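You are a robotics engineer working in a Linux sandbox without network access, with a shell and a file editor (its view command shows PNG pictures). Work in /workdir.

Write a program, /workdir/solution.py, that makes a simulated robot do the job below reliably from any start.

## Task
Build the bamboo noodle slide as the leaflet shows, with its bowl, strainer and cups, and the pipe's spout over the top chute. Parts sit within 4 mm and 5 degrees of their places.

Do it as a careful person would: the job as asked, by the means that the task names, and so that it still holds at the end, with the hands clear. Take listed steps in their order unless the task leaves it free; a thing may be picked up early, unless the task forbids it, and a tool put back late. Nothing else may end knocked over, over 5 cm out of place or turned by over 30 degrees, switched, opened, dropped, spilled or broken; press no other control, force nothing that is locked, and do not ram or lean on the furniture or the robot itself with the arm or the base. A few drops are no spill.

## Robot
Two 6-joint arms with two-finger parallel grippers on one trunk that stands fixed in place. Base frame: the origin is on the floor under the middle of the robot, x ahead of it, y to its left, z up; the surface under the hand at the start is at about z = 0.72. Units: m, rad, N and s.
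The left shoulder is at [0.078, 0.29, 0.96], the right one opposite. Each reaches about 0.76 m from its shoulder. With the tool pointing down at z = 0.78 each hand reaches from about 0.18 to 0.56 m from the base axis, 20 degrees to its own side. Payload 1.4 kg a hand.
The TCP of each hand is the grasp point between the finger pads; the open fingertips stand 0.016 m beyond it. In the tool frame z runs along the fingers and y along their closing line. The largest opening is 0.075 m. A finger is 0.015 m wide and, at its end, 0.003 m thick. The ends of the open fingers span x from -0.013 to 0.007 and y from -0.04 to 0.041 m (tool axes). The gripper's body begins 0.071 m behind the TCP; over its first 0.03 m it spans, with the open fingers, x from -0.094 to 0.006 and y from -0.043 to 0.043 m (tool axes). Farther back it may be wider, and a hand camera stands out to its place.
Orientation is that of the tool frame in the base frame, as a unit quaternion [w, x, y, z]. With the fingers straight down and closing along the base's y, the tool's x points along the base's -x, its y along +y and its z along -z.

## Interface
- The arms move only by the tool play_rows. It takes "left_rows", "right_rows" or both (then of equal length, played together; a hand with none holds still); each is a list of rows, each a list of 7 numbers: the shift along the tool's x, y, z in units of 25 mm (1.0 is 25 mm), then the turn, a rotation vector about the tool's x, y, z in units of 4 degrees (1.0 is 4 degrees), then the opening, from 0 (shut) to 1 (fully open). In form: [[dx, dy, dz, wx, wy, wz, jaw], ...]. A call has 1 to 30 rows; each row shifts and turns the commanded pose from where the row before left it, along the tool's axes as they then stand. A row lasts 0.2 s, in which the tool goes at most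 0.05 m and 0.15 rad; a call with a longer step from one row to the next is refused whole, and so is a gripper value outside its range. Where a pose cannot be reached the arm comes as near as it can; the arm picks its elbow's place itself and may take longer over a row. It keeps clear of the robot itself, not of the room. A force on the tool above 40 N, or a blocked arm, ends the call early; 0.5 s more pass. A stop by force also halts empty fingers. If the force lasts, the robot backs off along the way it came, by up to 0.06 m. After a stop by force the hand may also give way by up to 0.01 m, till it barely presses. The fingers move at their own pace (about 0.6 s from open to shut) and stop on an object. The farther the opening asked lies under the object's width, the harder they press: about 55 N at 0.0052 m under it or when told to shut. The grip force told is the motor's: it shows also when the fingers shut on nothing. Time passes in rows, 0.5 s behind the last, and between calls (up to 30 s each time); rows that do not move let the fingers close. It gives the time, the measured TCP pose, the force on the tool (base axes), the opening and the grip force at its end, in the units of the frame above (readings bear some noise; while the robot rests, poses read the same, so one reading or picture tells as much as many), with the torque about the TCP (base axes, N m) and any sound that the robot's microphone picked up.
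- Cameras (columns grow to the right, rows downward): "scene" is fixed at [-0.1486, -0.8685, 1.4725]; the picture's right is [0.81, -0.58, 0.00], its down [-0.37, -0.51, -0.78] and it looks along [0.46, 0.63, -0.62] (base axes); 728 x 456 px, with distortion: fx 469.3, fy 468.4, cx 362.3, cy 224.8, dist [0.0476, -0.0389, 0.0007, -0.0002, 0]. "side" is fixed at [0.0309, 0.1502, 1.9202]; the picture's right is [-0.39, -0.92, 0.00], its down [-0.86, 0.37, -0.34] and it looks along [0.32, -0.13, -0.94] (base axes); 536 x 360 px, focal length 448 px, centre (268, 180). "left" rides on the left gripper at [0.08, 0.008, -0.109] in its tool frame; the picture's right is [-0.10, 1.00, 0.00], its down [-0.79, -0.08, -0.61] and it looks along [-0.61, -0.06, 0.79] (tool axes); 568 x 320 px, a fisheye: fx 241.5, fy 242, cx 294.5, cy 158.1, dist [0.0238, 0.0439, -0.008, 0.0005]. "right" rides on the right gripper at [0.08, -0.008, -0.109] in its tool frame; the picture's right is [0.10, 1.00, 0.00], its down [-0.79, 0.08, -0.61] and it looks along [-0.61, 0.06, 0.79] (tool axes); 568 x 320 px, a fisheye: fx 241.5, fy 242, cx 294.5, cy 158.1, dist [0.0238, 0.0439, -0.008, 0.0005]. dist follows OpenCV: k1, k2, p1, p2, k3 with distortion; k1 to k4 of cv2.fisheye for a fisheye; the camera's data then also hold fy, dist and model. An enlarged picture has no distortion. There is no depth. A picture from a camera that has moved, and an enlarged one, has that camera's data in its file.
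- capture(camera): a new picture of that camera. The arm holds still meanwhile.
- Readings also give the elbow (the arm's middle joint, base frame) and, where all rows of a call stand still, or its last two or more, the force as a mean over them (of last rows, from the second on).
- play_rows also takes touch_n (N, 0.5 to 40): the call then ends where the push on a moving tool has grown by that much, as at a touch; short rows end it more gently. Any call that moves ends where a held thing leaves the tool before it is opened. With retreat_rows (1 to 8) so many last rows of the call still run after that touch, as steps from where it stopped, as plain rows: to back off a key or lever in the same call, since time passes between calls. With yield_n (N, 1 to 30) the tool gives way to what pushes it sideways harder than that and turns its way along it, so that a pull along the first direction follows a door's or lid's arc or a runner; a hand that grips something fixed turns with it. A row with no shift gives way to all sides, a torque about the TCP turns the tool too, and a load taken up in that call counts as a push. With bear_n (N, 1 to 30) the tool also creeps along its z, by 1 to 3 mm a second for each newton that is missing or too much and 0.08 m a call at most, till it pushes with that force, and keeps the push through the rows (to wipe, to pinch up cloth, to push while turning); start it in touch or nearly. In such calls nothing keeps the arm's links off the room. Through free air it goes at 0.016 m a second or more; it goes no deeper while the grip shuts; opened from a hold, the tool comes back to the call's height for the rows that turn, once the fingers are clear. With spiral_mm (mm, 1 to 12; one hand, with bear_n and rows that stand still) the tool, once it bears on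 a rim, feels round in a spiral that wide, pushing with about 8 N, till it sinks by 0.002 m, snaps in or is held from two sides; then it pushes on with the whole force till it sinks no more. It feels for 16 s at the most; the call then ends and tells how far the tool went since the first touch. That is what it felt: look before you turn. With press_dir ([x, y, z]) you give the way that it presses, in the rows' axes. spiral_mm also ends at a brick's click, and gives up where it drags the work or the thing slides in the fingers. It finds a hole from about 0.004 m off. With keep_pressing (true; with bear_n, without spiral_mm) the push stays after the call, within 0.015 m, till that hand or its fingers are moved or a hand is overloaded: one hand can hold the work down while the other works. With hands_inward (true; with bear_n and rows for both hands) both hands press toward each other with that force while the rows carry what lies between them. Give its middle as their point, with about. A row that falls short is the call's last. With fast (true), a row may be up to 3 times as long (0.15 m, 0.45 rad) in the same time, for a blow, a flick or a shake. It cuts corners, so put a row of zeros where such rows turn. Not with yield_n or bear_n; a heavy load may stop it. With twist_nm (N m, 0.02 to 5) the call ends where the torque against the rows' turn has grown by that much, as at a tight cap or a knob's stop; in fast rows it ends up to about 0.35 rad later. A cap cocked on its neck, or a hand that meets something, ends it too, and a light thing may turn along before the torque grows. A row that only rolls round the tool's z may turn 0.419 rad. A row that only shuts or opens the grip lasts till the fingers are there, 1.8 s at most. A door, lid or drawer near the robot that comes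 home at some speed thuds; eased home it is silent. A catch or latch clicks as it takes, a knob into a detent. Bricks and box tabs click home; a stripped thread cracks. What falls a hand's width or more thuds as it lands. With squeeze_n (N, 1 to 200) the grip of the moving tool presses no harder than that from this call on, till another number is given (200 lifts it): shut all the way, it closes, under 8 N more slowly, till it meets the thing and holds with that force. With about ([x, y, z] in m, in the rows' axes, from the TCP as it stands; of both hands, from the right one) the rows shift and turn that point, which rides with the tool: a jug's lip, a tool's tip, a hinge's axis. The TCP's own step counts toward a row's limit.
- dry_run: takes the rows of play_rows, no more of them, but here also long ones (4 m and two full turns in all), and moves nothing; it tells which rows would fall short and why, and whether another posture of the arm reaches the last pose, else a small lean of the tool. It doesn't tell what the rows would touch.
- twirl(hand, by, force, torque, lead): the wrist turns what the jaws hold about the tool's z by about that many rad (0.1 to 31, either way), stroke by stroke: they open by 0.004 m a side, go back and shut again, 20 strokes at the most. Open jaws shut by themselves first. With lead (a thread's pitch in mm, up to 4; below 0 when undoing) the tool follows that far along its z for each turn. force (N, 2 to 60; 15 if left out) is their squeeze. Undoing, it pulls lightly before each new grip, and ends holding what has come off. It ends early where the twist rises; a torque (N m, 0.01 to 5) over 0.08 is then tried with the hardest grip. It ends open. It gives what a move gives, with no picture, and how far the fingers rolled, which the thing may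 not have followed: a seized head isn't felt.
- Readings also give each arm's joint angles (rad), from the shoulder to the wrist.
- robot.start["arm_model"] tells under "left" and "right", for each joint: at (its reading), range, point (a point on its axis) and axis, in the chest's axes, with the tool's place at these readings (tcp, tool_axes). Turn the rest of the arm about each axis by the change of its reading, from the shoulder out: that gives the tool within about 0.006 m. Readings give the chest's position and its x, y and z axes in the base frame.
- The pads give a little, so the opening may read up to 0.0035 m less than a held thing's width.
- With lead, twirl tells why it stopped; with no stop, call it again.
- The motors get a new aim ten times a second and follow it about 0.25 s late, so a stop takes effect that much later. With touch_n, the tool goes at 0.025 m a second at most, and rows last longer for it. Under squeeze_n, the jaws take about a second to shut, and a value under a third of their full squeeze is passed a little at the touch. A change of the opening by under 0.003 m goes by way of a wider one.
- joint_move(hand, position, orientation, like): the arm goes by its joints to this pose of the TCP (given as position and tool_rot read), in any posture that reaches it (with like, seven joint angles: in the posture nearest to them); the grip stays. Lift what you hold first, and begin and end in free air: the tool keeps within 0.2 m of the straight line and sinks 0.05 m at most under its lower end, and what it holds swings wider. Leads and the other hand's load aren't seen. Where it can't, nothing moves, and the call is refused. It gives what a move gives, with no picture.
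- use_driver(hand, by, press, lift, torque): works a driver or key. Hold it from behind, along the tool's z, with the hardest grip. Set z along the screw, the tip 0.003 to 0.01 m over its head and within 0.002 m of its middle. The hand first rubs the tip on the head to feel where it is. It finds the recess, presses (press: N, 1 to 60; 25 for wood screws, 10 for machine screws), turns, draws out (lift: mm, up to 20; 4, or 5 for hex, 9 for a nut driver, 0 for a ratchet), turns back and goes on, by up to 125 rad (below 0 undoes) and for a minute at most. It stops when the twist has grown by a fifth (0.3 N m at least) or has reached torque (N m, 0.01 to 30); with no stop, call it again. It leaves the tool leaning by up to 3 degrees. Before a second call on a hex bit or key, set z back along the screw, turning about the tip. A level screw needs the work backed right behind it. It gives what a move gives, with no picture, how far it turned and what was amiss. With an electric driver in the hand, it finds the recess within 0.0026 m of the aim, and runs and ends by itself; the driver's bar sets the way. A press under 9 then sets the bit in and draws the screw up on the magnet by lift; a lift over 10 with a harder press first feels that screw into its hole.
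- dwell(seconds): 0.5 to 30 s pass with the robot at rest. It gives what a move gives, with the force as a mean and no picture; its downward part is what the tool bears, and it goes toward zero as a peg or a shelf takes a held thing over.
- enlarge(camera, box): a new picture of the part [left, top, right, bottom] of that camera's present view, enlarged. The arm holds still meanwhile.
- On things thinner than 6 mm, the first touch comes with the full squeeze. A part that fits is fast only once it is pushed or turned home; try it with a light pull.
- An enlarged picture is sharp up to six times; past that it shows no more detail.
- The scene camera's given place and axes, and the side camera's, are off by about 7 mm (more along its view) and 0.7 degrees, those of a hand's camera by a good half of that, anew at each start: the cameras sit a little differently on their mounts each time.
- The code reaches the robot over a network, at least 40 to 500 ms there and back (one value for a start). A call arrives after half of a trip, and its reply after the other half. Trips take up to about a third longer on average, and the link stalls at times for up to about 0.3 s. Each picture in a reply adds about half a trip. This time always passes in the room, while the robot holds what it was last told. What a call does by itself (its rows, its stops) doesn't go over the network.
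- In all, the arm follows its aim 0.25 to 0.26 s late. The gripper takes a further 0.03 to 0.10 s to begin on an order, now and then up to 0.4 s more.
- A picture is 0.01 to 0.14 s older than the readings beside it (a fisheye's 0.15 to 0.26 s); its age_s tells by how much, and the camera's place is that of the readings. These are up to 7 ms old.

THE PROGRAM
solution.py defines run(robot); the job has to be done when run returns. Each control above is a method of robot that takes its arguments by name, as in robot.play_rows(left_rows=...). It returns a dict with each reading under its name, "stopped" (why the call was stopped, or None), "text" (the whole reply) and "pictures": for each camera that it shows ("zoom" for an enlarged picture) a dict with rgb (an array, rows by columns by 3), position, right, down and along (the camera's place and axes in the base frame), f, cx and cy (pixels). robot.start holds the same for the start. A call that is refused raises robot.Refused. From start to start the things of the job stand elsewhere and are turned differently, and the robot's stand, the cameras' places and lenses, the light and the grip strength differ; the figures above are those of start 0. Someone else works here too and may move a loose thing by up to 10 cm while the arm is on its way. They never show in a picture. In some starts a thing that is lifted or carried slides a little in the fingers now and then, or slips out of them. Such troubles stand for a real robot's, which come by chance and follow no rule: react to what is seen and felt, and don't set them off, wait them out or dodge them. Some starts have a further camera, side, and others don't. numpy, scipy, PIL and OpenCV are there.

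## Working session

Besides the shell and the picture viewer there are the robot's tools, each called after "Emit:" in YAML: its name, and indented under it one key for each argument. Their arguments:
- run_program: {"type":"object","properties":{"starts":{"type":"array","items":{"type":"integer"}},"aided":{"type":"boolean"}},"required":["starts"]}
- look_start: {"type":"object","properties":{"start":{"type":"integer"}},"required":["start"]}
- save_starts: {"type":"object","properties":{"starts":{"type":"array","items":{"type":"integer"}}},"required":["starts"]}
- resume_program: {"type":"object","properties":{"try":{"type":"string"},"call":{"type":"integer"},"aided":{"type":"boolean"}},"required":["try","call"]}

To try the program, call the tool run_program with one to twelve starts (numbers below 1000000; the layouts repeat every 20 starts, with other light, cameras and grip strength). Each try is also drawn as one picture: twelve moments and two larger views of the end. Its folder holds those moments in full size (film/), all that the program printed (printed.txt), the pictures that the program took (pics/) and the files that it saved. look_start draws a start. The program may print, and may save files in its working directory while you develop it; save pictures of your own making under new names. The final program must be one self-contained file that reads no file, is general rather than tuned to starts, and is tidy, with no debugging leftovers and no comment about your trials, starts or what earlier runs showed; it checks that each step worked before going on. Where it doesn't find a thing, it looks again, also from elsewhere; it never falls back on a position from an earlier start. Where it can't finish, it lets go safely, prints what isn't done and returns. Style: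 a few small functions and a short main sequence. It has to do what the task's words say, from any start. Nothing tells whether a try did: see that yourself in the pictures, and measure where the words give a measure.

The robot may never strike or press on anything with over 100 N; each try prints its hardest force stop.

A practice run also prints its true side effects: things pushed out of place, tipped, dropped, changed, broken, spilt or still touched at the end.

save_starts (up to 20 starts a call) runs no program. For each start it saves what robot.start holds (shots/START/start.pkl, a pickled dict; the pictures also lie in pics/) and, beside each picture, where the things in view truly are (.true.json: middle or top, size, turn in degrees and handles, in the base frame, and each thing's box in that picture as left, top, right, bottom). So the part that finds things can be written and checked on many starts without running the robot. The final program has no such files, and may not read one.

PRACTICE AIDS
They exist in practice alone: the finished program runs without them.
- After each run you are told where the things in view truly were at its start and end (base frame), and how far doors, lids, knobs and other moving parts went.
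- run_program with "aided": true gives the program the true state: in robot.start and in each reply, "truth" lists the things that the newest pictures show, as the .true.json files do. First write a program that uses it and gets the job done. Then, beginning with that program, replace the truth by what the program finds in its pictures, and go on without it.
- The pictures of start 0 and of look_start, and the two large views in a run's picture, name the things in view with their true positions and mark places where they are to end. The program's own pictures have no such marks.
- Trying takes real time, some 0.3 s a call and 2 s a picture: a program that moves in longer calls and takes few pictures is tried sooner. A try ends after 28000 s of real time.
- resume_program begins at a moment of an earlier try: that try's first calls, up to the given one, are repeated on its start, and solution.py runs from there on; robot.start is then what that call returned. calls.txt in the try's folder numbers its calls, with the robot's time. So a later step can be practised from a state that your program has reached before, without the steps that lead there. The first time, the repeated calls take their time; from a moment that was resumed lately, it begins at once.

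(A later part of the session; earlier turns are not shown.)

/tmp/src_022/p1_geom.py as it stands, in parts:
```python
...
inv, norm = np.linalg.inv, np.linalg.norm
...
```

Emit:
run_program:
  starts: [600,602,603,606,611,613,617,619,604,608,614,615]
  aided: false

```text
start 600: the program ran to its end; ended at 1079 s after 560 calls; force stops 0; side effects: none; picture: runs/022_start600/film.png
truly, at the start (base frame, m): noodle slide base middle [0.433, -0.099, 0.737], turned -89.0 degrees; short red banded post middle [0.394, -0.509, 0.748], turned -167.0 degrees; short red banded post middle [0.261, -0.162, 0.748], turned -88.0 degrees; bamboo chute middle [0.314, 0.164, 0.748], turned -179.0 degrees; medium yellow banded post middle [0.407, -0.365, 0.787], turned -97.0 degrees; medium yellow banded post middle [0.4, -0.422, 0.787], turned -97.0 degrees; bamboo chute middle [0.438, 0.236, 0.748], turned -2.0 degrees; tall blue banded post middle [0.465, -0.372, 0.812], turned -97.0 degrees; tall blue banded post middle [0.458, -0.429, 0.812], turned -97.0 degrees; bamboo chute middle [0.483, 0.391, 0.748], turned 135.0 degrees; bamboo water pipe middle [0.584, -0.444, 0.838], turned -71.0 degrees; blue drip bowl middle [0.34, -0.605, 0.741], turned -102.0 degrees; woven strainer middle [0.241, -0.384, 0.737], turned -82.0 degrees; white dipping cup middle [0.229, 0.015, 0.745], turned 31.0 degrees; white dipping cup middle [0.241, -0.232, 0.745], turned -3.0 degrees; cane holder middle [0.432, -0.397, 0.734], turned -97.0 degrees
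truly, at the end (base frame, m): noodle slide base middle [0.433, -0.099, 0.737], turned -89.0 degrees; short red banded post middle [0.377, -0.023, 0.766], turned -167.0 degrees; short red banded post middle [0.38, -0.153, 0.766], turned -51.0 degrees; bamboo chute middle [0.378, -0.108, 0.81], turned -89.0 degrees; medium yellow banded post middle [0.431, -0.085, 0.791], turned 117.0 degrees; medium yellow banded post middle [0.5, -0.195, 0.791], turned -70.0 degrees; bamboo chute middle [0.507, -0.073, 0.91], turned -89.0 degrees; tall blue banded post middle [0.509, -0.118, 0.816], turned 28.0 degrees; tall blue banded post middle [0.506, 0.012, 0.816], turned -170.0 degrees; bamboo chute middle [0.454, -0.123, 0.86], turned 122.0 degrees; bamboo water pipe middle [0.505, 0.057, 0.856], turned -89.0 degrees; blue drip bowl middle [0.385, -0.242, 0.759], turned 173.0 degrees; woven strainer middle [0.384, -0.243, 0.771], turned -148.0 degrees; white dipping cup middle [0.357, 0.065, 0.763], turned 67.0 degrees; white dipping cup middle [0.427, 0.066, 0.763], turned 133.0 degrees; cane holder middle [0.432, -0.397, 0.734], turned -97.0 degrees
Setback: the chute sits badly in the hand
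The slide is built.

start 602: the program ran to its end; ended at 878 s after 524 calls; force stops 0; side effects: none; picture: runs/022_start602/film.png
truly, at the start (base frame, m): noodle slide base middle [0.489, -0.141, 0.737], turned -88.0 degrees; short red banded post middle [0.395, -0.56, 0.748], turned -147.0 degrees; short red banded post middle [0.281, -0.257, 0.748], turned -55.0 degrees; bamboo chute middle [0.456, 0.113, 0.748], turned 178.0 degrees; medium yellow banded post middle [0.529, -0.433, 0.787], turned -95.0 degrees; medium yellow banded post middle [0.524, -0.491, 0.787], turned -95.0 degrees; bamboo chute middle [0.45, 0.185, 0.748], turned -1.0 degrees; tall blue banded post middle [0.587, -0.438, 0.812], turned -95.0 degrees; tall blue banded post middle [0.582, -0.496, 0.812], turned -95.0 degrees; bamboo chute middle [0.537, 0.311, 0.748], turned 178.0 degrees; bamboo water pipe middle [0.696, -0.482, 0.838], turned 49.0 degrees; blue drip bowl middle [0.346, -0.685, 0.741], turned -150.0 degrees; woven strainer middle [0.301, -0.472, 0.737], turned 163.0 degrees; white dipping cup middle [0.306, -0.016, 0.745], turned 53.0 degrees; white dipping cup middle [0.287, -0.159, 0.745], turned 155.0 degrees; cane holder middle [0.555, -0.464, 0.734], turned -95.0 degrees
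truly, at the end (base frame, m): noodle slide base middle [0.489, -0.141, 0.737], turned -88.0 degrees; short red banded post middle [0.43, -0.066, 0.766], turned -78.0 degrees; short red banded post middle [0.436, -0.196, 0.766], turned -19.0 degrees; bamboo chute middle [0.433, -0.151, 0.81], turned -88.0 degrees; medium yellow banded post middle [0.486, -0.126, 0.791], turned -145.0 degrees; medium yellow banded post middle [0.556, -0.235, 0.791], turned -62.0 degrees; bamboo chute middle [0.563, -0.112, 0.91], turned -88.0 degrees; tall blue banded post middle [0.56, -0.028, 0.816], turned -63.0 degrees; tall blue banded post middle [0.564, -0.158, 0.816], turned -43.0 degrees; bamboo chute middle [0.51, -0.164, 0.86], turned 123.0 degrees; bamboo water pipe middle [0.558, 0.016, 0.856], turned -88.0 degrees; blue drip bowl middle [0.441, -0.285, 0.759], turned -43.0 degrees; woven strainer middle [0.442, -0.284, 0.771], turned 167.0 degrees; white dipping cup middle [0.41, 0.022, 0.763], turned 53.0 degrees; white dipping cup middle [0.479, 0.026, 0.763], turned -172.0 degrees
The slide is built.

start 603: the program ran to its end; ended at 1018 s after 571 calls; force stops 0; side effects: none; picture: runs/022_start603/film.png
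truly, at the start (base frame, m): noodle slide base middle [0.586, -0.105, 0.737], turned -88.0 degrees; short red banded post middle [0.416, -0.27, 0.748], turned -84.0 degrees; short red banded post middle [0.48, -0.514, 0.748], turned 84.0 degrees; bamboo chute middle [0.574, 0.153, 0.748], turned 6.0 degrees; medium yellow banded post middle [0.589, -0.35, 0.787], turned -91.0 degrees; medium yellow banded post middle [0.588, -0.408, 0.787], turned -91.0 degrees; bamboo chute middle [0.595, 0.231, 0.748], turned -1.0 degrees; tall blue banded post middle [0.647, -0.352, 0.812], turned -91.0 degrees; tall blue banded post middle [0.646, -0.41, 0.812], turned -91.0 degrees; bamboo chute middle [0.569, 0.397, 0.748], turned 25.0 degrees; bamboo water pipe middle [0.625, -0.489, 0.838], turned -28.0 degrees; blue drip bowl middle [0.387, -0.539, 0.741], turned 2.0 degrees; woven strainer middle [0.382, -0.395, 0.737], turned -35.0 degrees; white dipping cup middle [0.38, 0.057, 0.745], turned -63.0 degrees; white dipping cup middle [0.372, -0.088, 0.745], turned 175.0 degrees; cane holder middle [0.617, -0.38, 0.734], turned -91.0 degrees
truly, at the end (base frame, m): noodle slide base middle [0.586, -0.105, 0.737], turned -88.0 degrees; short red banded post middle [0.528, -0.03, 0.766], turned 98.0 degrees; short red banded post middle [0.532, -0.16, 0.766], turned -28.0 degrees; bamboo chute middle [0.607, -0.129, 0.86], turned 123.0 degrees; medium yellow banded post middle [0.653, -0.201, 0.791], turned -16.0 degrees; medium yellow banded post middle [0.583, -0.091, 0.791], turned -75.0 degrees; bamboo chute middle [0.66, -0.078, 0.91], turned -88.0 degrees; tall blue banded post middle [0.661, -0.123, 0.816], turned -13.0 degrees; tall blue banded post middle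 [0.657, 0.007, 0.816], turned -91.0 degrees; bamboo chute middle [0.531, -0.115, 0.81], turned -88.0 degrees; bamboo water pipe middle [0.656, 0.051, 0.856], turned -88.0 degrees; blue drip bowl middle [0.538, -0.247, 0.759], turned 40.0 degrees; woven strainer middle [0.537, -0.249, 0.771], turned -79.0 degrees; white dipping cup middle [0.507, 0.059, 0.763], turned 31.0 degrees; white dipping cup middle [0.577, 0.061, 0.763], turned -150.0 degrees
The slide is built.

start 606: the program ran to its end; ended at 858 s after 517 calls; force stops 0; side effects: none; picture: runs/022_start606/film.png
truly, at the start (base frame, m): noodle slide base middle [0.435, -0.045, 0.737], turned -86.0 degrees; short red banded post middle [0.344, -0.435, 0.748], turned -124.0 degrees; short red banded post middle [0.415, -0.425, 0.748], turned 25.0 degrees; bamboo chute middle [0.394, 0.205, 0.748], turned 179.0 degrees; medium yellow banded post middle [0.384, -0.3, 0.787], turned -88.0 degrees; medium yellow banded post middle [0.386, -0.358, 0.787], turned -88.0 degrees; bamboo chute middle [0.524, 0.304, 0.748], turned -11.0 degrees; tall blue banded post middle [0.442, -0.298, 0.812], turned -88.0 degrees; tall blue banded post middle [0.444, -0.356, 0.812], turned -88.0 degrees; bamboo chute middle [0.411, 0.424, 0.748], turned -14.0 degrees; bamboo water pipe middle [0.612, -0.391, 0.838], turned -52.0 degrees; blue drip bowl middle [0.233, -0.486, 0.741], turned 43.0 degrees; woven strainer middle [0.222, -0.32, 0.737], turned 110.0 degrees; white dipping cup middle [0.215, 0.219, 0.745], turned 152.0 degrees; white dipping cup middle [0.254, -0.193, 0.745], turned 163.0 degrees; cane holder middle [0.414, -0.328, 0.734], turned -88.0 degrees
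truly, at the end (base frame, m): noodle slide base middle [0.435, -0.045, 0.737], turned -86.0 degrees; short red banded post middle [0.374, 0.028, 0.766], turned 46.0 degrees; short red banded post middle [0.384, -0.102, 0.766], turned 142.0 degrees; bamboo chute middle [0.456, -0.068, 0.86], turned 125.0 degrees; medium yellow banded post middle [0.506, -0.137, 0.791], turned -128.0 degrees; medium yellow banded post middle [0.431, -0.031, 0.791], turned -30.0 degrees; bamboo chute middle [0.508, -0.015, 0.91], turned -86.0 degrees; tall blue banded post middle [0.511, -0.06, 0.816], turned 5.0 degrees; tall blue banded post middle [0.501, 0.071, 0.816], turned -149.0 degrees; bamboo chute middle [0.381, -0.057, 0.81], turned -85.0 degrees; bamboo water pipe middle [0.497, 0.115, 0.856], turned -86.0 degrees; blue drip bowl middle [0.392, -0.19, 0.759], turned -171.0 degrees; woven strainer middle [0.393, -0.19, 0.771], turned 60.0 degrees; white dipping cup middle [0.419, 0.12, 0.763], turned -118.0 degrees; white dipping cup middle [0.348, 0.115, 0.763], turned 71.0 degrees; cane holder middle [0.414, -0.328, 0.734], turned -88.0 degrees
The slide is built.

start 611: the program ran to its end; ended at 973 s after 534 calls; force stops 0; side effects: none; picture: runs/022_start611/film.png
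truly, at the start (base frame, m): noodle slide base middle [0.537, -0.104, 0.737], turned -93.0 degrees; short red banded post middle [0.709, -0.378, 0.748], turned 144.0 degrees; short red banded post middle [0.304, -0.21, 0.748], turned 49.0 degrees; bamboo chute middle [0.516, 0.157, 0.748], turned 172.0 degrees; medium yellow banded post middle [0.514, -0.394, 0.787], turned -84.0 degrees; medium yellow banded post middle [0.521, -0.452, 0.787], turned -84.0 degrees; bamboo chute middle [0.489, 0.262, 0.748], turned -2.0 degrees; tall blue banded post middle [0.572, -0.388, 0.812], turned -84.0 degrees; tall blue banded post middle [0.578, -0.446, 0.812], turned -84.0 degrees; bamboo chute middle [0.577, 0.414, 0.748], turned 23.0 degrees; bamboo water pipe middle [0.505, -0.527, 0.838], turned 159.0 degrees; blue drip bowl middle [0.315, -0.479, 0.741], turned 36.0 degrees; woven strainer middle [0.322, -0.3, 0.737], turned 91.0 degrees; white dipping cup middle [0.332, 0.094, 0.745], turned 121.0 degrees; white dipping cup middle [0.328, -0.098, 0.745], turned -36.0 degrees; cane holder middle [0.546, -0.42, 0.734], turned -84.0 degrees
truly, at the end (base frame, m): noodle slide base middle [0.537, -0.104, 0.737], turned -93.0 degrees; short red banded post middle [0.48, -0.154, 0.766], turned 140.0 degrees; short red banded post middle [0.485, -0.024, 0.766], turned -85.0 degrees; bamboo chute middle [0.557, -0.129, 0.86], turned 118.0 degrees; medium yellow banded post middle [0.597, -0.203, 0.791], turned 68.0 degrees; medium yellow banded post middle [0.535, -0.089, 0.791], turned -39.0 degrees; bamboo chute middle [0.613, -0.082, 0.91], turned -93.0 degrees; tall blue banded post middle [0.617, 0.003, 0.816], turned -70.0 degrees; tall blue banded post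 middle [0.611, -0.127, 0.816], turned 8.0 degrees; bamboo chute middle [0.482, -0.109, 0.81], turned -92.0 degrees; bamboo water pipe middle [0.619, 0.047, 0.856], turned -93.0 degrees; blue drip bowl middle [0.478, -0.243, 0.759], turned 161.0 degrees; woven strainer middle [0.478, -0.243, 0.771], turned 26.0 degrees; white dipping cup middle [0.542, 0.062, 0.763], turned -174.0 degrees; white dipping cup middle [0.471, 0.065, 0.763], turned 33.0 degrees
Setback: the strainer is not where it was
The slide is built.

start 613: the program ran to its end; ended at 1022 s after 516 calls; force stops 0; side effects: none; picture: runs/022_start613/film.png
truly, at the start (base frame, m): noodle slide base middle [0.515, -0.142, 0.737], turned -89.0 degrees; short red banded post middle [0.253, -0.155, 0.748], turned 172.0 degrees; short red banded post middle [0.305, -0.513, 0.748], turned 179.0 degrees; bamboo chute middle [0.426, 0.111, 0.748], turned 177.0 degrees; medium yellow banded post middle [0.521, -0.432, 0.787], turned -87.0 degrees; medium yellow banded post middle [0.523, -0.49, 0.787], turned -87.0 degrees; bamboo chute middle [0.469, 0.19, 0.748], turned 4.0 degrees; tall blue banded post middle [0.579, -0.429, 0.812], turned -87.0 degrees; tall blue banded post middle [0.581, -0.487, 0.812], turned -87.0 degrees; bamboo chute middle [0.44, 0.307, 0.748], turned -167.0 degrees; bamboo water pipe middle [0.469, -0.547, 0.838], turned 176.0 degrees; blue drip bowl middle [0.309, -0.653, 0.741], turned -115.0 degrees; woven strainer middle [0.344, -0.42, 0.737], turned -101.0 degrees; white dipping cup middle [0.342, -0.013, 0.745], turned 36.0 degrees; white dipping cup middle [0.345, -0.273, 0.745], turned 40.0 degrees; cane holder middle [0.551, -0.46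, 0.734], turned -87.0 degrees
truly, at the end (base frame, m): noodle slide base middle [0.515, -0.142, 0.737], turned -89.0 degrees; short red banded post middle [0.461, -0.196, 0.766], turned -163.0 degrees; short red banded post middle [0.459, -0.067, 0.766], turned -1.0 degrees; bamboo chute middle [0.46, -0.151, 0.81], turned -89.0 degrees; medium yellow banded post middle [0.582, -0.238, 0.791], turned 72.0 degrees; medium yellow banded post middle [0.513, -0.128, 0.791], turned -53.0 degrees; bamboo chute middle [0.59, -0.116, 0.91], turned -89.0 degrees; tall blue banded post middle [0.589, -0.031, 0.816], turned -76.0 degrees; tall blue banded post middle [0.591, -0.161, 0.816], turned -29.0 degrees; bamboo chute middle [0.537, -0.167, 0.86], turned 122.0 degrees; bamboo water pipe middle [0.588, 0.013, 0.856], turned -89.0 degrees; blue drip bowl middle [0.466, -0.286, 0.759], turned -43.0 degrees; woven strainer middle [0.466, -0.285, 0.771], turned 14.0 degrees; white dipping cup middle [0.439, 0.023, 0.763], turned 99.0 degrees; white dipping cup middle [0.509, 0.023, 0.763], turned 132.0 degrees
The slide is built.

start 617: the program ran to its end; ended at 1067 s after 504 calls; force stops 0; side effects: none; picture: runs/022_start617/film.png
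truly, at the start (base frame, m): noodle slide base middle [0.498, 0.003, 0.737], turned -96.0 degrees; short red banded post middle [0.632, -0.294, 0.748], turned 51.0 degrees; short red banded post middle [0.248, -0.107, 0.748], turned 71.0 degrees; bamboo chute middle [0.445, 0.258, 0.748], turned -180.0 degrees; medium yellow banded post middle [0.453, -0.261, 0.787], turned -89.0 degrees; medium yellow banded post middle [0.454, -0.319, 0.787], turned -89.0 degrees; bamboo chute middle [0.464, 0.335, 0.748], turned 1.0 degrees; tall blue banded post middle [0.511, -0.26, 0.812], turned -89.0 degrees; tall blue banded post middle [0.512, -0.318, 0.812], turned -89.0 degrees; bamboo chute middle [0.477, 0.454, 0.748], turned 157.0 degrees; bamboo water pipe middle [0.397, -0.408, 0.838], turned -117.0 degrees; blue drip bowl middle [0.283, -0.401, 0.741], turned -64.0 degrees; woven strainer middle [0.29, -0.242, 0.737], turned -95.0 degrees; white dipping cup middle [0.27, 0.212, 0.745], turned -74.0 degrees; white dipping cup middle [0.232, 0.054, 0.745], turned 137.0 degrees; cane holder middle [0.482, -0.289, 0.734], turned -89.0 degrees
truly, at the end (base frame, m): noodle slide base middle [0.498, 0.003, 0.737], turned -96.0 degrees; short red banded post middle [0.438, -0.044, 0.766], turned -56.0 degrees; short red banded post middle [0.452, 0.085, 0.766], turned -113.0 degrees; bamboo chute middle [0.575, 0.019, 0.91], turned -96.0 degrees; medium yellow banded post middle [0.551, -0.101, 0.791], turned 61.0 degrees; medium yellow banded post middle [0.497, 0.018, 0.791], turned -58.0 degrees; bamboo chute middle [0.443, 0.0, 0.81], turned -96.0 degrees; tall blue banded post middle [0.585, 0.104, 0.816], turned -107.0 degrees; tall blue banded post middle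 [0.571, -0.025, 0.816], turned -32.0 degrees; bamboo chute middle [0.516, -0.023, 0.86], turned 115.0 degrees; bamboo water pipe middle [0.59, 0.148, 0.856], turned -97.0 degrees; blue drip bowl middle [0.431, -0.131, 0.759], turned -153.0 degrees; woven strainer middle [0.43, -0.132, 0.771], turned 13.0 degrees; white dipping cup middle [0.513, 0.169, 0.763], turned -156.0 degrees; white dipping cup middle [0.444, 0.175, 0.763], turned -163.0 degrees; cane holder middle [0.482, -0.289, 0.734], turned -89.0 degrees
Setback: the left arm was stopped: stopped in row 9 (left hand): the held thing left the tool; the commanded pose is now the measured one
The slide is built.

start 619: the program ran to its end; ended at 894 s after 544 calls; force stops 0; side effects: none; picture: runs/022_start619/film.png
truly, at the start (base frame, m): noodle slide base middle [0.472, -0.15, 0.737], turned -90.0 degrees; short red banded post middle [0.448, -0.561, 0.748], turned -67.0 degrees; short red banded post middle [0.605, -0.304, 0.748], turned 4.0 degrees; bamboo chute middle [0.529, 0.107, 0.748], turned 178.0 degrees; medium yellow banded post middle [0.475, -0.389, 0.787], turned -90.0 degrees; medium yellow banded post middle [0.475, -0.447, 0.787], turned -90.0 degrees; bamboo chute middle [0.439, 0.182, 0.748], turned 2.0 degrees; tall blue banded post middle [0.533, -0.389, 0.812], turned -90.0 degrees; tall blue banded post middle [0.533, -0.447, 0.812], turned -90.0 degrees; bamboo chute middle [0.467, 0.324, 0.748], turned 164.0 degrees; bamboo water pipe middle [0.583, -0.512, 0.838], turned 171.0 degrees; blue drip bowl middle [0.329, -0.566, 0.741], turned -108.0 degrees; woven strainer middle [0.293, -0.32, 0.737], turned -8.0 degrees; white dipping cup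 middle [0.258, 0.039, 0.745], turned -6.0 degrees; white dipping cup middle [0.298, -0.093, 0.745], turned 120.0 degrees; cane holder middle [0.504, -0.418, 0.734], turned -90.0 degrees
truly, at the end (base frame, m): noodle slide base middle [0.472, -0.15, 0.737], turned -90.0 degrees; short red banded post middle [0.417, -0.073, 0.766], turned -18.0 degrees; short red banded post middle [0.417, -0.203, 0.766], turned 113.0 degrees; bamboo chute middle [0.493, -0.174, 0.86], turned 121.0 degrees; medium yellow banded post middle [0.469, -0.135, 0.791], turned 95.0 degrees; medium yellow banded post middle [0.536, -0.247, 0.791], turned 150.0 degrees; bamboo chute middle [0.417, -0.158, 0.81], turned -90.0 degrees; tall blue banded post middle [0.547, -0.04, 0.816], turned -87.0 degrees; tall blue banded post middle [0.547, -0.17, 0.816], turned -10.0 degrees; bamboo chute middle [0.547, -0.125, 0.91], turned -90.0 degrees; bamboo water pipe middle [0.547, 0.005, 0.856], turned -90.0 degrees; blue drip bowl middle [0.42, -0.291, 0.759], turned -56.0 degrees; woven strainer middle [0.42, -0.291, 0.771], turned 13.0 degrees; white dipping cup middle [0.399, 0.017, 0.763], turned -77.0 degrees; white dipping cup middle [0.468, 0.016, 0.763], turned -105.0 degrees
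Setback: the chute is not where it was
The slide is built.

start 604: the program ran to its end; ended at 1022 s after 590 calls; force stops 0; side effects: none; picture: runs/022_start604/film.png
truly, at the start (base frame, m): noodle slide base middle [0.572, 0.0, 0.737], turned -90.0 degrees; short red banded post middle [0.369, -0.445, 0.748], turned 98.0 degrees; short red banded post middle [0.439, -0.211, 0.732], turned -135.0 degrees; bamboo chute middle [0.518, 0.261, 0.748], turned 180.0 degrees; medium yellow banded post middle [0.548, -0.269, 0.787], turned -91.0 degrees; medium yellow banded post middle [0.548, -0.327, 0.787], turned -91.0 degrees; bamboo chute middle [0.651, 0.338, 0.748], turned 0.0 degrees; tall blue banded post middle [0.606, -0.269, 0.812], turned -91.0 degrees; tall blue banded post middle [0.606, -0.327, 0.812], turned -91.0 degrees; bamboo chute middle [0.528, 0.472, 0.748], turned 0.0 degrees; bamboo water pipe middle [0.68, -0.385, 0.838], turned -135.0 degrees; blue drip bowl middle [0.57, -0.443, 0.741], turned 96.0 degrees; woven strainer middle [0.358, -0.232, 0.737], turned -115.0 degrees; white dipping cup middle [0.394, 0.084, 0.745], turned -167.0 degrees; white dipping cup middle [0.381, -0.045, 0.745], turned 29.0 degrees; cane holder middle [0.577, -0.298, 0.734], turned -91.0 degrees
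truly, at the end (base frame, m): noodle slide base middle [0.572, 0.0, 0.737], turned -90.0 degrees; short red banded post middle [0.517, 0.077, 0.766], turned 57.0 degrees; short red banded post middle [0.517, -0.053, 0.766], turned 145.0 degrees; bamboo chute middle [0.593, -0.024, 0.86], turned 121.0 degrees; medium yellow banded post middle [0.637, -0.097, 0.791], turned 1.0 degrees; medium yellow banded post middle [0.57, 0.014, 0.791], turned -35.0 degrees; bamboo chute middle [0.647, 0.024, 0.91], turned -90.0 degrees; tall blue banded post middle [0.647, -0.02, 0.816], turned -17.0 degrees; tall blue banded post middle [0.647, 0.11, 0.816], turned 16.0 degrees; bamboo chute middle [0.517, -0.008, 0.81], turned -90.0 degrees; bamboo water pipe middle [0.646, 0.154, 0.856], turned -91.0 degrees; blue drip bowl middle [0.52, -0.142, 0.759], turned 97.0 degrees; woven strainer middle [0.52, -0.142, 0.771], turned 154.0 degrees; white dipping cup middle [0.569, 0.165, 0.763], turned 133.0 degrees; white dipping cup middle [0.498, 0.166, 0.763], turned 55.0 degrees
The slide is built.

start 608: the program ran to its end; ended at 1093 s after 576 calls; force stops 0; side effects: none; picture: runs/022_start608/film.png
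truly, at the start (base frame, m): noodle slide base middle [0.54, -0.114, 0.737], turned -89.0 degrees; short red banded post middle [0.36, -0.231, 0.748], turned 130.0 degrees; short red banded post middle [0.67, -0.434, 0.762], turned 160.0 degrees; bamboo chute middle [0.463, 0.157, 0.748], turned -179.0 degrees; medium yellow banded post middle [0.567, -0.376, 0.787], turned -94.0 degrees; medium yellow banded post middle [0.563, -0.434, 0.787], turned -94.0 degrees; bamboo chute middle [0.596, 0.23, 0.748], turned -3.0 degrees; tall blue banded post middle [0.625, -0.381, 0.812], turned -94.0 degrees; tall blue banded post middle [0.621, -0.439, 0.812], turned -94.0 degrees; bamboo chute middle [0.534, 0.378, 0.748], turned 149.0 degrees; bamboo water pipe middle [0.572, -0.543, 0.838], turned -56.0 degrees; blue drip bowl middle [0.348, -0.527, 0.741], turned -26.0 degrees; woven strainer middle [0.317, -0.321, 0.737], turned -98.0 degrees; white dipping cup middle [0.377, 0.067, 0.745], turned -50.0 degrees; white dipping cup middle [0.342, -0.059, 0.745], turned -170.0 degrees
truly, at the end (base frame, m): noodle slide base middle [0.54, -0.114, 0.737], turned -89.0 degrees; short red banded post middle [0.484, -0.038, 0.766], turned -7.0 degrees; short red banded post middle [0.486, -0.168, 0.766], turned 166.0 degrees; bamboo chute middle [0.614, -0.088, 0.91], turned -89.0 degrees; medium yellow banded post middle [0.606, -0.21, 0.791], turned -22.0 degrees; medium yellow banded post middle [0.537, -0.1, 0.791], turned -96.0 degrees; bamboo chute middle [0.485, -0.122, 0.81], turned -89.0 degrees; tall blue banded post middle [0.614, -0.003, 0.816], turned 71.0 degrees; tall blue banded post middle [0.615, -0.133, 0.816], turned -64.0 degrees; bamboo chute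 middle [0.561, -0.138, 0.86], turned 122.0 degrees; bamboo water pipe middle [0.613, 0.041, 0.856], turned -88.0 degrees; blue drip bowl middle [0.489, -0.257, 0.759], turned 41.0 degrees; woven strainer middle [0.491, -0.256, 0.771], turned -127.0 degrees; white dipping cup middle [0.464, 0.051, 0.763], turned 2.0 degrees; white dipping cup middle [0.535, 0.052, 0.763], turned -147.0 degrees
The slide is built.

start 614: the program ran to its end; ended at 992 s after 506 calls; force stops 0; side effects: none; picture: runs/022_start614/film.png
truly, at the start (base frame, m): noodle slide base middle [0.527, -0.09, 0.737], turned -90.0 degrees; short red banded post middle [0.45, -0.329, 0.732], turned 4.0 degrees; short red banded post middle [0.479, -0.547, 0.748], turned -86.0 degrees; bamboo chute middle [0.494, 0.151, 0.748], turned -180.0 degrees; medium yellow banded post middle [0.504, -0.379, 0.787], turned -89.0 degrees; medium yellow banded post middle [0.505, -0.437, 0.787], turned -89.0 degrees; bamboo chute middle [0.51, 0.239, 0.748], turned 2.0 degrees; tall blue banded post middle [0.562, -0.378, 0.812], turned -89.0 degrees; tall blue banded post middle [0.563, -0.436, 0.812], turned -89.0 degrees; bamboo chute middle [0.576, 0.393, 0.748], turned 132.0 degrees; bamboo water pipe middle [0.687, -0.395, 0.838], turned -79.0 degrees; blue drip bowl middle [0.398, -0.585, 0.741], turned 91.0 degrees; woven strainer middle [0.335, -0.369, 0.737], turned -85.0 degrees; white dipping cup middle [0.34, -0.095, 0.745], turned -73.0 degrees; white dipping cup middle [0.357, -0.179, 0.745], turned 12.0 degrees; cane holder middle [0.533, -0.408, 0.734], turned -89.0 degrees
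truly, at the end (base frame, m): noodle slide base middle [0.527, -0.09, 0.737], turned -90.0 degrees; short red banded post middle [0.472, -0.143, 0.766], turned -40.0 degrees; short red banded post middle [0.472, -0.013, 0.766], turned -26.0 degrees; bamboo chute middle [0.602, -0.065, 0.91], turned -90.0 degrees; medium yellow banded post middle [0.59, -0.188, 0.791], turned 73.0 degrees; medium yellow banded post middle [0.524, -0.076, 0.791], turned -138.0 degrees; bamboo chute middle [0.471, -0.098, 0.81], turned -90.0 degrees; tall blue banded post middle [0.602, -0.111, 0.816], turned -104.0 degrees; tall blue banded post middle [0.602, 0.019, 0.816], turned -131.0 degrees; bamboo chute middle [0.547, -0.115, 0.86], turned 121.0 degrees; bamboo water pipe middle [0.603, 0.064, 0.856], turned -90.0 degrees; blue drip bowl middle [0.474, -0.232, 0.759], turned 105.0 degrees; woven strainer middle [0.474, -0.232, 0.771], turned -157.0 degrees; white dipping cup middle [0.455, 0.077, 0.763], turned -128.0 degrees; white dipping cup middle [0.524, 0.076, 0.763], turned 36.0 degrees
The slide is built.

start 615: the program ran to its end; ended at 823 s after 496 calls; force stops 0; side effects: none; picture: runs/022_start615/film.png
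truly, at the start (base frame, m): noodle slide base middle [0.559, -0.089, 0.737], turned 89.0 degrees; short red banded post middle [0.415, -0.201, 0.748], turned 2.0 degrees; short red banded post middle [0.481, -0.548, 0.748], turned 15.0 degrees; bamboo chute middle [0.551, 0.154, 0.748], turned -180.0 degrees; medium yellow banded post middle [0.589, -0.377, 0.787], turned -83.0 degrees; medium yellow banded post middle [0.596, -0.434, 0.787], turned -83.0 degrees; bamboo chute middle [0.519, 0.222, 0.748], turned 2.0 degrees; tall blue banded post middle [0.647, -0.37, 0.812], turned -83.0 degrees; tall blue banded post middle [0.653, -0.428, 0.812], turned -83.0 degrees; bamboo chute middle [0.468, 0.37, 0.748], turned -136.0 degrees; bamboo water pipe middle [0.55, -0.537, 0.838], turned 13.0 degrees; blue drip bowl middle [0.377, -0.526, 0.741], turned -88.0 degrees; woven strainer middle [0.371, -0.316, 0.737], turned -7.0 degrees; white dipping cup middle [0.365, 0.14, 0.745], turned 66.0 degrees; white dipping cup middle [0.367, 0.038, 0.745], turned 124.0 degrees; cane holder middle [0.621, -0.402, 0.734], turned -83.0 degrees
truly, at the end (base frame, m): noodle slide base middle [0.559, -0.089, 0.737], turned 89.0 degrees; short red banded post middle [0.613, -0.167, 0.766], turned 29.0 degrees; short red banded post middle [0.614, -0.037, 0.766], turned 48.0 degrees; bamboo chute middle [0.614, -0.081, 0.81], turned 89.0 degrees; medium yellow banded post middle [0.496, 0.009, 0.791], turned 22.0 degrees; medium yellow banded post middle [0.562, -0.103, 0.791], turned -102.0 degrees; bamboo chute middle [0.539, -0.064, 0.86], turned -60.0 degrees; tall blue banded post middle [0.482, -0.198, 0.816], turned 26.0 degrees; tall blue banded post middle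 [0.484, -0.068, 0.816], turned 20.0 degrees; bamboo chute middle [0.484, -0.113, 0.91], turned 89.0 degrees; bamboo water pipe middle [0.481, -0.243, 0.856], turned 90.0 degrees; blue drip bowl middle [0.612, 0.051, 0.759], turned -115.0 degrees; woven strainer middle [0.612, 0.052, 0.771], turned 10.0 degrees; white dipping cup middle [0.63, -0.255, 0.763], turned 0.0 degrees; white dipping cup middle [0.56, -0.254, 0.763], turned 110.0 degrees
The slide is built.
```

```bash
cd /workdir; ls runs/022_start600 runs/022_start600/film; cat runs/022_start617/printed.txt; ls dev; cmp solution.py /tmp/final_022.py && echo same
```

```text
runs/022_start600:
calls.txt
film
film.png
pics
printed.txt
solution.py

runs/022_start600/film:
00_0s.png
01_33s.png
02_133s.png
03_207s.png
04_280s.png
05_378s.png
06_492s.png
07_634s.png
08_797s.png
09_911s.png
10_991s.png
11_1079s.png
Setback: the left arm was stopped: stopped in row 9 (left hand): the held thing left the tool; the commanded pose is now the measured one
The slide is built.
again.py
ba.py
build.sh
cal0.pkl
cal1.pkl
cam.py
conv.py
drift.py
drop.py
drop2.py
dv.py
e1.py
e10.py
e11.py
e2.py
e3.py
e4.py
e5.py
e6.py
e7.py
e8.py
e9.py
ed.py
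exp1.py
exp2.py
exp3.py
exp5.py
fake.py
fake0.py
final.sh
fit1.pkl
fitshapes.py
found_0.pkl
found_4.pkl
fr.py
fs2.py
fs3.py
fs4.py
kin.py
leads.py
m_exp4.py
m_full.py
m_survey.py
mem.py
mont.py
p1_geom.py
p2_mesh.py
p3_shapes.py
p4_view.py
plot.py
rec.py
rect.py
rp.py
showlog.py
snap.py
steps4.pkl
sum.sh
sv.py
t1.py
t10.py
t11.py
t12.py
t13.py
t14.py
t15.py
t16.py
t17.py
t18.py
t19.py
t2.py
t20.py
t21.py
t22.py
t23.py
t24.py
t25.py
t26.py
t27.py
t28.py
t29.py
t3.py
t30.py
t31.py
t32.py
t33.py
t34.py
t35.py
t36.py
t37.py
t38.py
t39.py
t3b.py
t4.py
t40.py
t41.py
t42.py
t43.py
t44.py
t45.py
t46.py
t47.py
t48.py
t49.py
t5.py
t50.py
t51.py
t52.py
t53.py
t54.py
t55.py
t56.py
t57.py
t58.py
t59.py
t6.py
t60.py
t61.py
t62.py
t63.py
t64.py
t65.py
t66.py
t67.py
t68.py
t69.py
t7.py
t70.py
t71.py
t72.py
t73.py
t74.py
t75.py
t76.py
t77.py
t8.py
t9.py
truth.py
vp.pkl
vpstart.pkl
same
```

View /workdir/runs/022_start617/film.png

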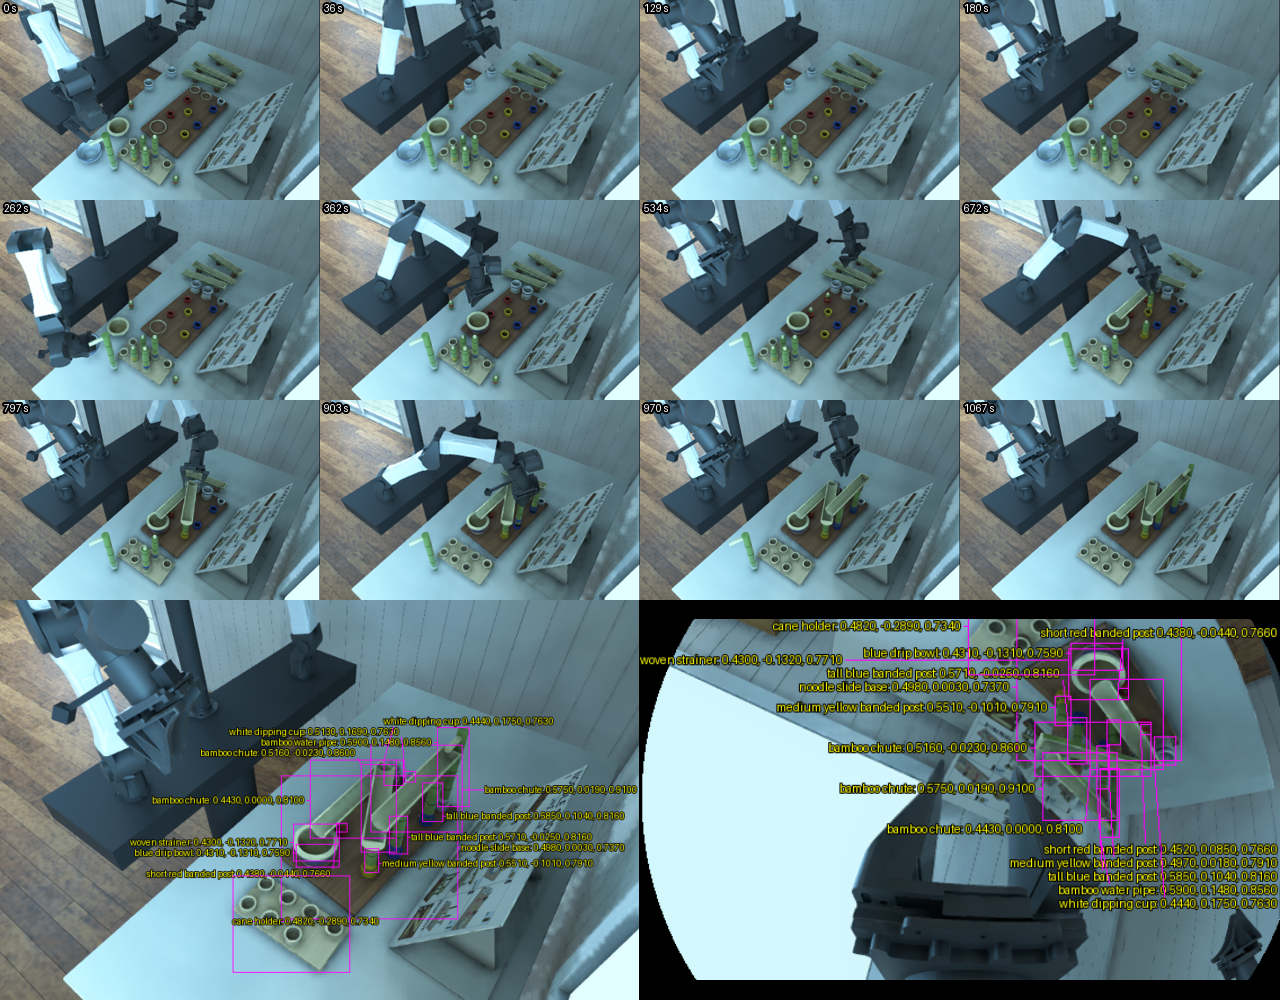

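```bash
cd /workdir; cat > dev/check22.py <<'EOF'
import numpy as np, itertools
# base(x,y,yaw); reds; yellows; blues; chutes(x,y,z,yaw); pipe(x,y,z,yaw); bowl; strainer; cups
D = {
600: ((.433,-.099,-89), [(.377,-.023,.766),(.38,-.153,.766)], [(.431,-.085,.791),(.5,-.195,.791)], [(.509,-.118,.816),(.506,.012,.816)], [(.378,-.108,.81,-89),(.454,-.123,.86,122),(.507,-.073,.91,-89)], (.505,.057,.856,-89), (.385,-.242,.759),(.384,-.243,.771),[(.357,.065,.763),(.427,.066,.763)]),
602: ((.489,-.141,-88), [(.43,-.066,.766),(.436,-.196,.766)], [(.486,-.126,.791),(.556,-.235,.791)], [(.56,-.028,.816),(.564,-.158,.816)], [(.433,-.151,.81,-88),(.51,-.164,.86,123),(.563,-.112,.91,-88)], (.558,.016,.856,-88), (.441,-.285,.759),(.442,-.284,.771),[(.41,.022,.763),(.479,.026,.763)]),
603: ((.586,-.105,-88), [(.528,-.03,.766),(.532,-.16,.766)], [(.653,-.201,.791),(.583,-.091,.791)], [(.661,-.123,.816),(.657,.007,.816)], [(.531,-.115,.81,-88),(.607,-.129,.86,123),(.66,-.078,.91,-88)], (.656,.051,.856,-88), (.538,-.247,.759),(.537,-.249,.771),[(.507,.059,.763),(.577,.061,.763)]),
606: ((.435,-.045,-86), [(.374,.028,.766),(.384,-.102,.766)], [(.506,-.137,.791),(.431,-.031,.791)], [(.511,-.06,.816),(.501,.071,.816)], [(.381,-.057,.81,-85),(.456,-.068,.86,125),(.508,-.015,.91,-86)], (.497,.115,.856,-86), (.392,-.19,.759),(.393,-.19,.771),[(.419,.12,.763),(.348,.115,.763)]),
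611: ((.537,-.104,-93), [(.48,-.154,.766),(.485,-.024,.766)], [(.597,-.203,.791),(.535,-.089,.791)], [(.617,.003,.816),(.611,-.127,.816)], [(.482,-.109,.81,-92),(.557,-.129,.86,118),(.613,-.082,.91,-93)], (.619,.047,.856,-93), (.478,-.243,.759),(.478,-.243,.771),[(.542,.062,.763),(.471,.065,.763)]),
613: ((.515,-.142,-89), [(.461,-.196,.766),(.459,-.067,.766)], [(.582,-.238,.791),(.513,-.128,.791)], [(.589,-.031,.816),(.591,-.161,.816)], [(.46,-.151,.81,-89),(.537,-.167,.86,122),(.59,-.116,.91,-89)], (.588,.013,.856,-89), (.466,-.286,.759),(.466,-.285,.771),[(.439,.023,.763),(.509,.023,.763)]),
617: ((.498,.003,-96), [(.438,-.044,.766),(.452,.085,.766)], [(.551,-.101,.791),(.497,.018,.791)], [(.585,.104,.816),(.571,-.025,.816)], [(.443,0,.81,-96),(.516,-.023,.86,115),(.575,.019,.91,-96)], (.59,.148,.856,-97), (.431,-.131,.759),(.43,-.132,.771),[(.513,.169,.763),(.444,.175,.763)]),
619: ((.472,-.15,-90), [(.417,-.073,.766),(.417,-.203,.766)], [(.469,-.135,.791),(.536,-.247,.791)], [(.547,-.04,.816),(.547,-.17,.816)], [(.417,-.158,.81,-90),(.493,-.174,.86,121),(.547,-.125,.91,-90)], (.547,.005,.856,-90), (.42,-.291,.759),(.42,-.291,.771),[(.399,.017,.763),(.468,.016,.763)]),
604: ((.572,0,-90), [(.517,.077,.766),(.517,-.053,.766)], [(.637,-.097,.791),(.57,.014,.791)], [(.647,-.02,.816),(.647,.11,.816)], [(.517,-.008,.81,-90),(.593,-.024,.86,121),(.647,.024,.91,-90)], (.646,.154,.856,-91), (.52,-.142,.759),(.52,-.142,.771),[(.569,.165,.763),(.498,.166,.763)]),
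608: ((.54,-.114,-89), [(.484,-.038,.766),(.486,-.168,.766)], [(.606,-.21,.791),(.537,-.1,.791)], [(.614,-.003,.816),(.615,-.133,.816)], [(.485,-.122,.81,-89),(.561,-.138,.86,122),(.614,-.088,.91,-89)], (.613,.041,.856,-88), (.489,-.257,.759),(.491,-.256,.771),[(.464,.051,.763),(.535,.052,.763)]),
614: ((.527,-.09,-90), [(.472,-.143,.766),(.472,-.013,.766)], [(.59,-.188,.791),(.524,-.076,.791)], [(.602,-.111,.816),(.602,.019,.816)], [(.471,-.098,.81,-90),(.547,-.115,.86,121),(.602,-.065,.91,-90)], (.603,.064,.856,-90), (.474,-.232,.759),(.474,-.232,.771),[(.455,.077,.763),(.524,.076,.763)]),
615: ((.559,-.089,89), [(.613,-.167,.766),(.614,-.037,.766)], [(.496,.009,.791),(.562,-.103,.791)], [(.482,-.198,.816),(.484,-.068,.816)], [(.614,-.081,.81,89),(.539,-.064,.86,-60),(.484,-.113,.91,89)], (.481,-.243,.856,90), (.612,.051,.759),(.612,.052,.771),[(.63,-.255,.763),(.56,-.254,.763)]),
}
S = {"red": [(-76.3, -54), (53.7, -54)], "yellow": [(97.8, 65.1), (-13.6, -1.7)], "blue": [(-109.1, 75.7), (20.9, 75.7)]}
def chute(c):
    a,b=np.array(S[c]); d=(b-a)/np.linalg.norm(b-a); return (a+b)/2+20*d, np.degrees(np.arctan2(d[1],d[0]))
for k,(base,r,y,b,ch,pipe,bowl,st,cups) in D.items():
    t=np.radians(base[2]); R=np.array([[np.cos(t),np.sin(t)],[-np.sin(t),np.cos(t)]])
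    loc=lambda p: R@(np.array(p[:2])-base[:2])*1000
    pair=lambda ps,gs: min(max(np.linalg.norm(loc(p)-g) for p,g in zip(q,gs)) for q in itertools.permutations(ps))
    wrap=lambda a:(a+180)%360-180
    e=dict(posts=max(pair(r,S['red']),pair(y,S['yellow']),pair(b,S['blue'])),
      chutes=max(np.linalg.norm(loc(c)-chute(n)[0]) for c,n in zip(ch,S)),
      pipe=np.linalg.norm(loc(pipe)-(-175.9+22.5,75.7)), bowl=np.linalg.norm(loc(bowl)-(142.4,-51)), strainer=np.linalg.norm(loc(st)-(142.4,-51)),
      cups=pair(cups,[(-165,-72.1),(-165,-2.1)]))
    ang=max([abs(wrap(c[3]-base[2]-chute(n)[1])) for c,n in zip(ch,S)]+[abs(wrap(pipe[3]-base[2]))])
    print(k,' '.join(f'{n} {v:.1f}' for n,v in e.items()),f'| worst {max(e.values()):.1f} mm, {ang:.1f} deg')
EOF
python dev/check22.py
grep -n -i "left the tool\|stopped" runs/022_start617/calls.txt | head; head -3 runs/022_start617/calls.txt; ls runs/022_start617/film; ls runs/022_start617/pics | wc -l
```

```text
600 posts 1.0 chutes 1.4 pipe 1.6 bowl 0.6 strainer 0.9 cups 1.1 | worst 1.6 mm, 0.1 deg
602 posts 2.5 chutes 2.4 pipe 1.7 bowl 2.0 strainer 1.5 cups 3.1 | worst 3.1 mm, 0.1 deg
603 posts 2.0 chutes 1.5 pipe 0.3 bowl 2.9 strainer 3.0 cups 2.0 | worst 3.0 mm, 0.1 deg
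606 posts 2.7 chutes 2.1 pipe 3.3 bowl 2.1 strainer 1.2 cups 3.6 | worst 3.6 mm, 1.0 deg
611 posts 2.4 chutes 2.1 pipe 2.4 bowl 0.8 strainer 0.8 cups 2.7 | worst 2.7 mm, 1.0 deg
613 posts 1.1 chutes 1.3 pipe 0.3 bowl 0.9 strainer 0.6 cups 1.6 | worst 1.6 mm, 0.1 deg
617 posts 1.5 chutes 1.3 pipe 0.8 bowl 2.7 strainer 2.7 cups 1.7 | worst 2.7 mm, 1.0 deg
619 posts 1.9 chutes 1.2 pipe 1.7 bowl 1.7 strainer 1.7 cups 2.2 | worst 2.2 mm, 0.1 deg
604 posts 1.2 chutes 1.2 pipe 1.8 bowl 1.1 strainer 1.1 cups 2.1 | worst 2.1 mm, 1.0 deg
608 posts 1.2 chutes 2.0 pipe 0.3 bowl 2.5 strainer 1.4 cups 1.6 | worst 2.5 mm, 1.0 deg
614 posts 2.1 chutes 2.1 pipe 0.7 bowl 2.0 strainer 2.0 cups 2.0 | worst 2.1 mm, 0.1 deg
615 posts 1.6 chutes 1.7 pipe 2.0 bowl 1.6 strainer 0.7 cups 1.8 | worst 2.0 mm, 1.0 deg
1 3.5 s play_rows
2 6.8 s play_rows
3 7.1 s capture
00_0s.png
01_36s.png
02_129s.png
03_180s.png
04_262s.png
05_362s.png
06_534s.png
07_672s.png
08_797s.png
09_903s.png
10_970s.png
11_1067s.png
554
```

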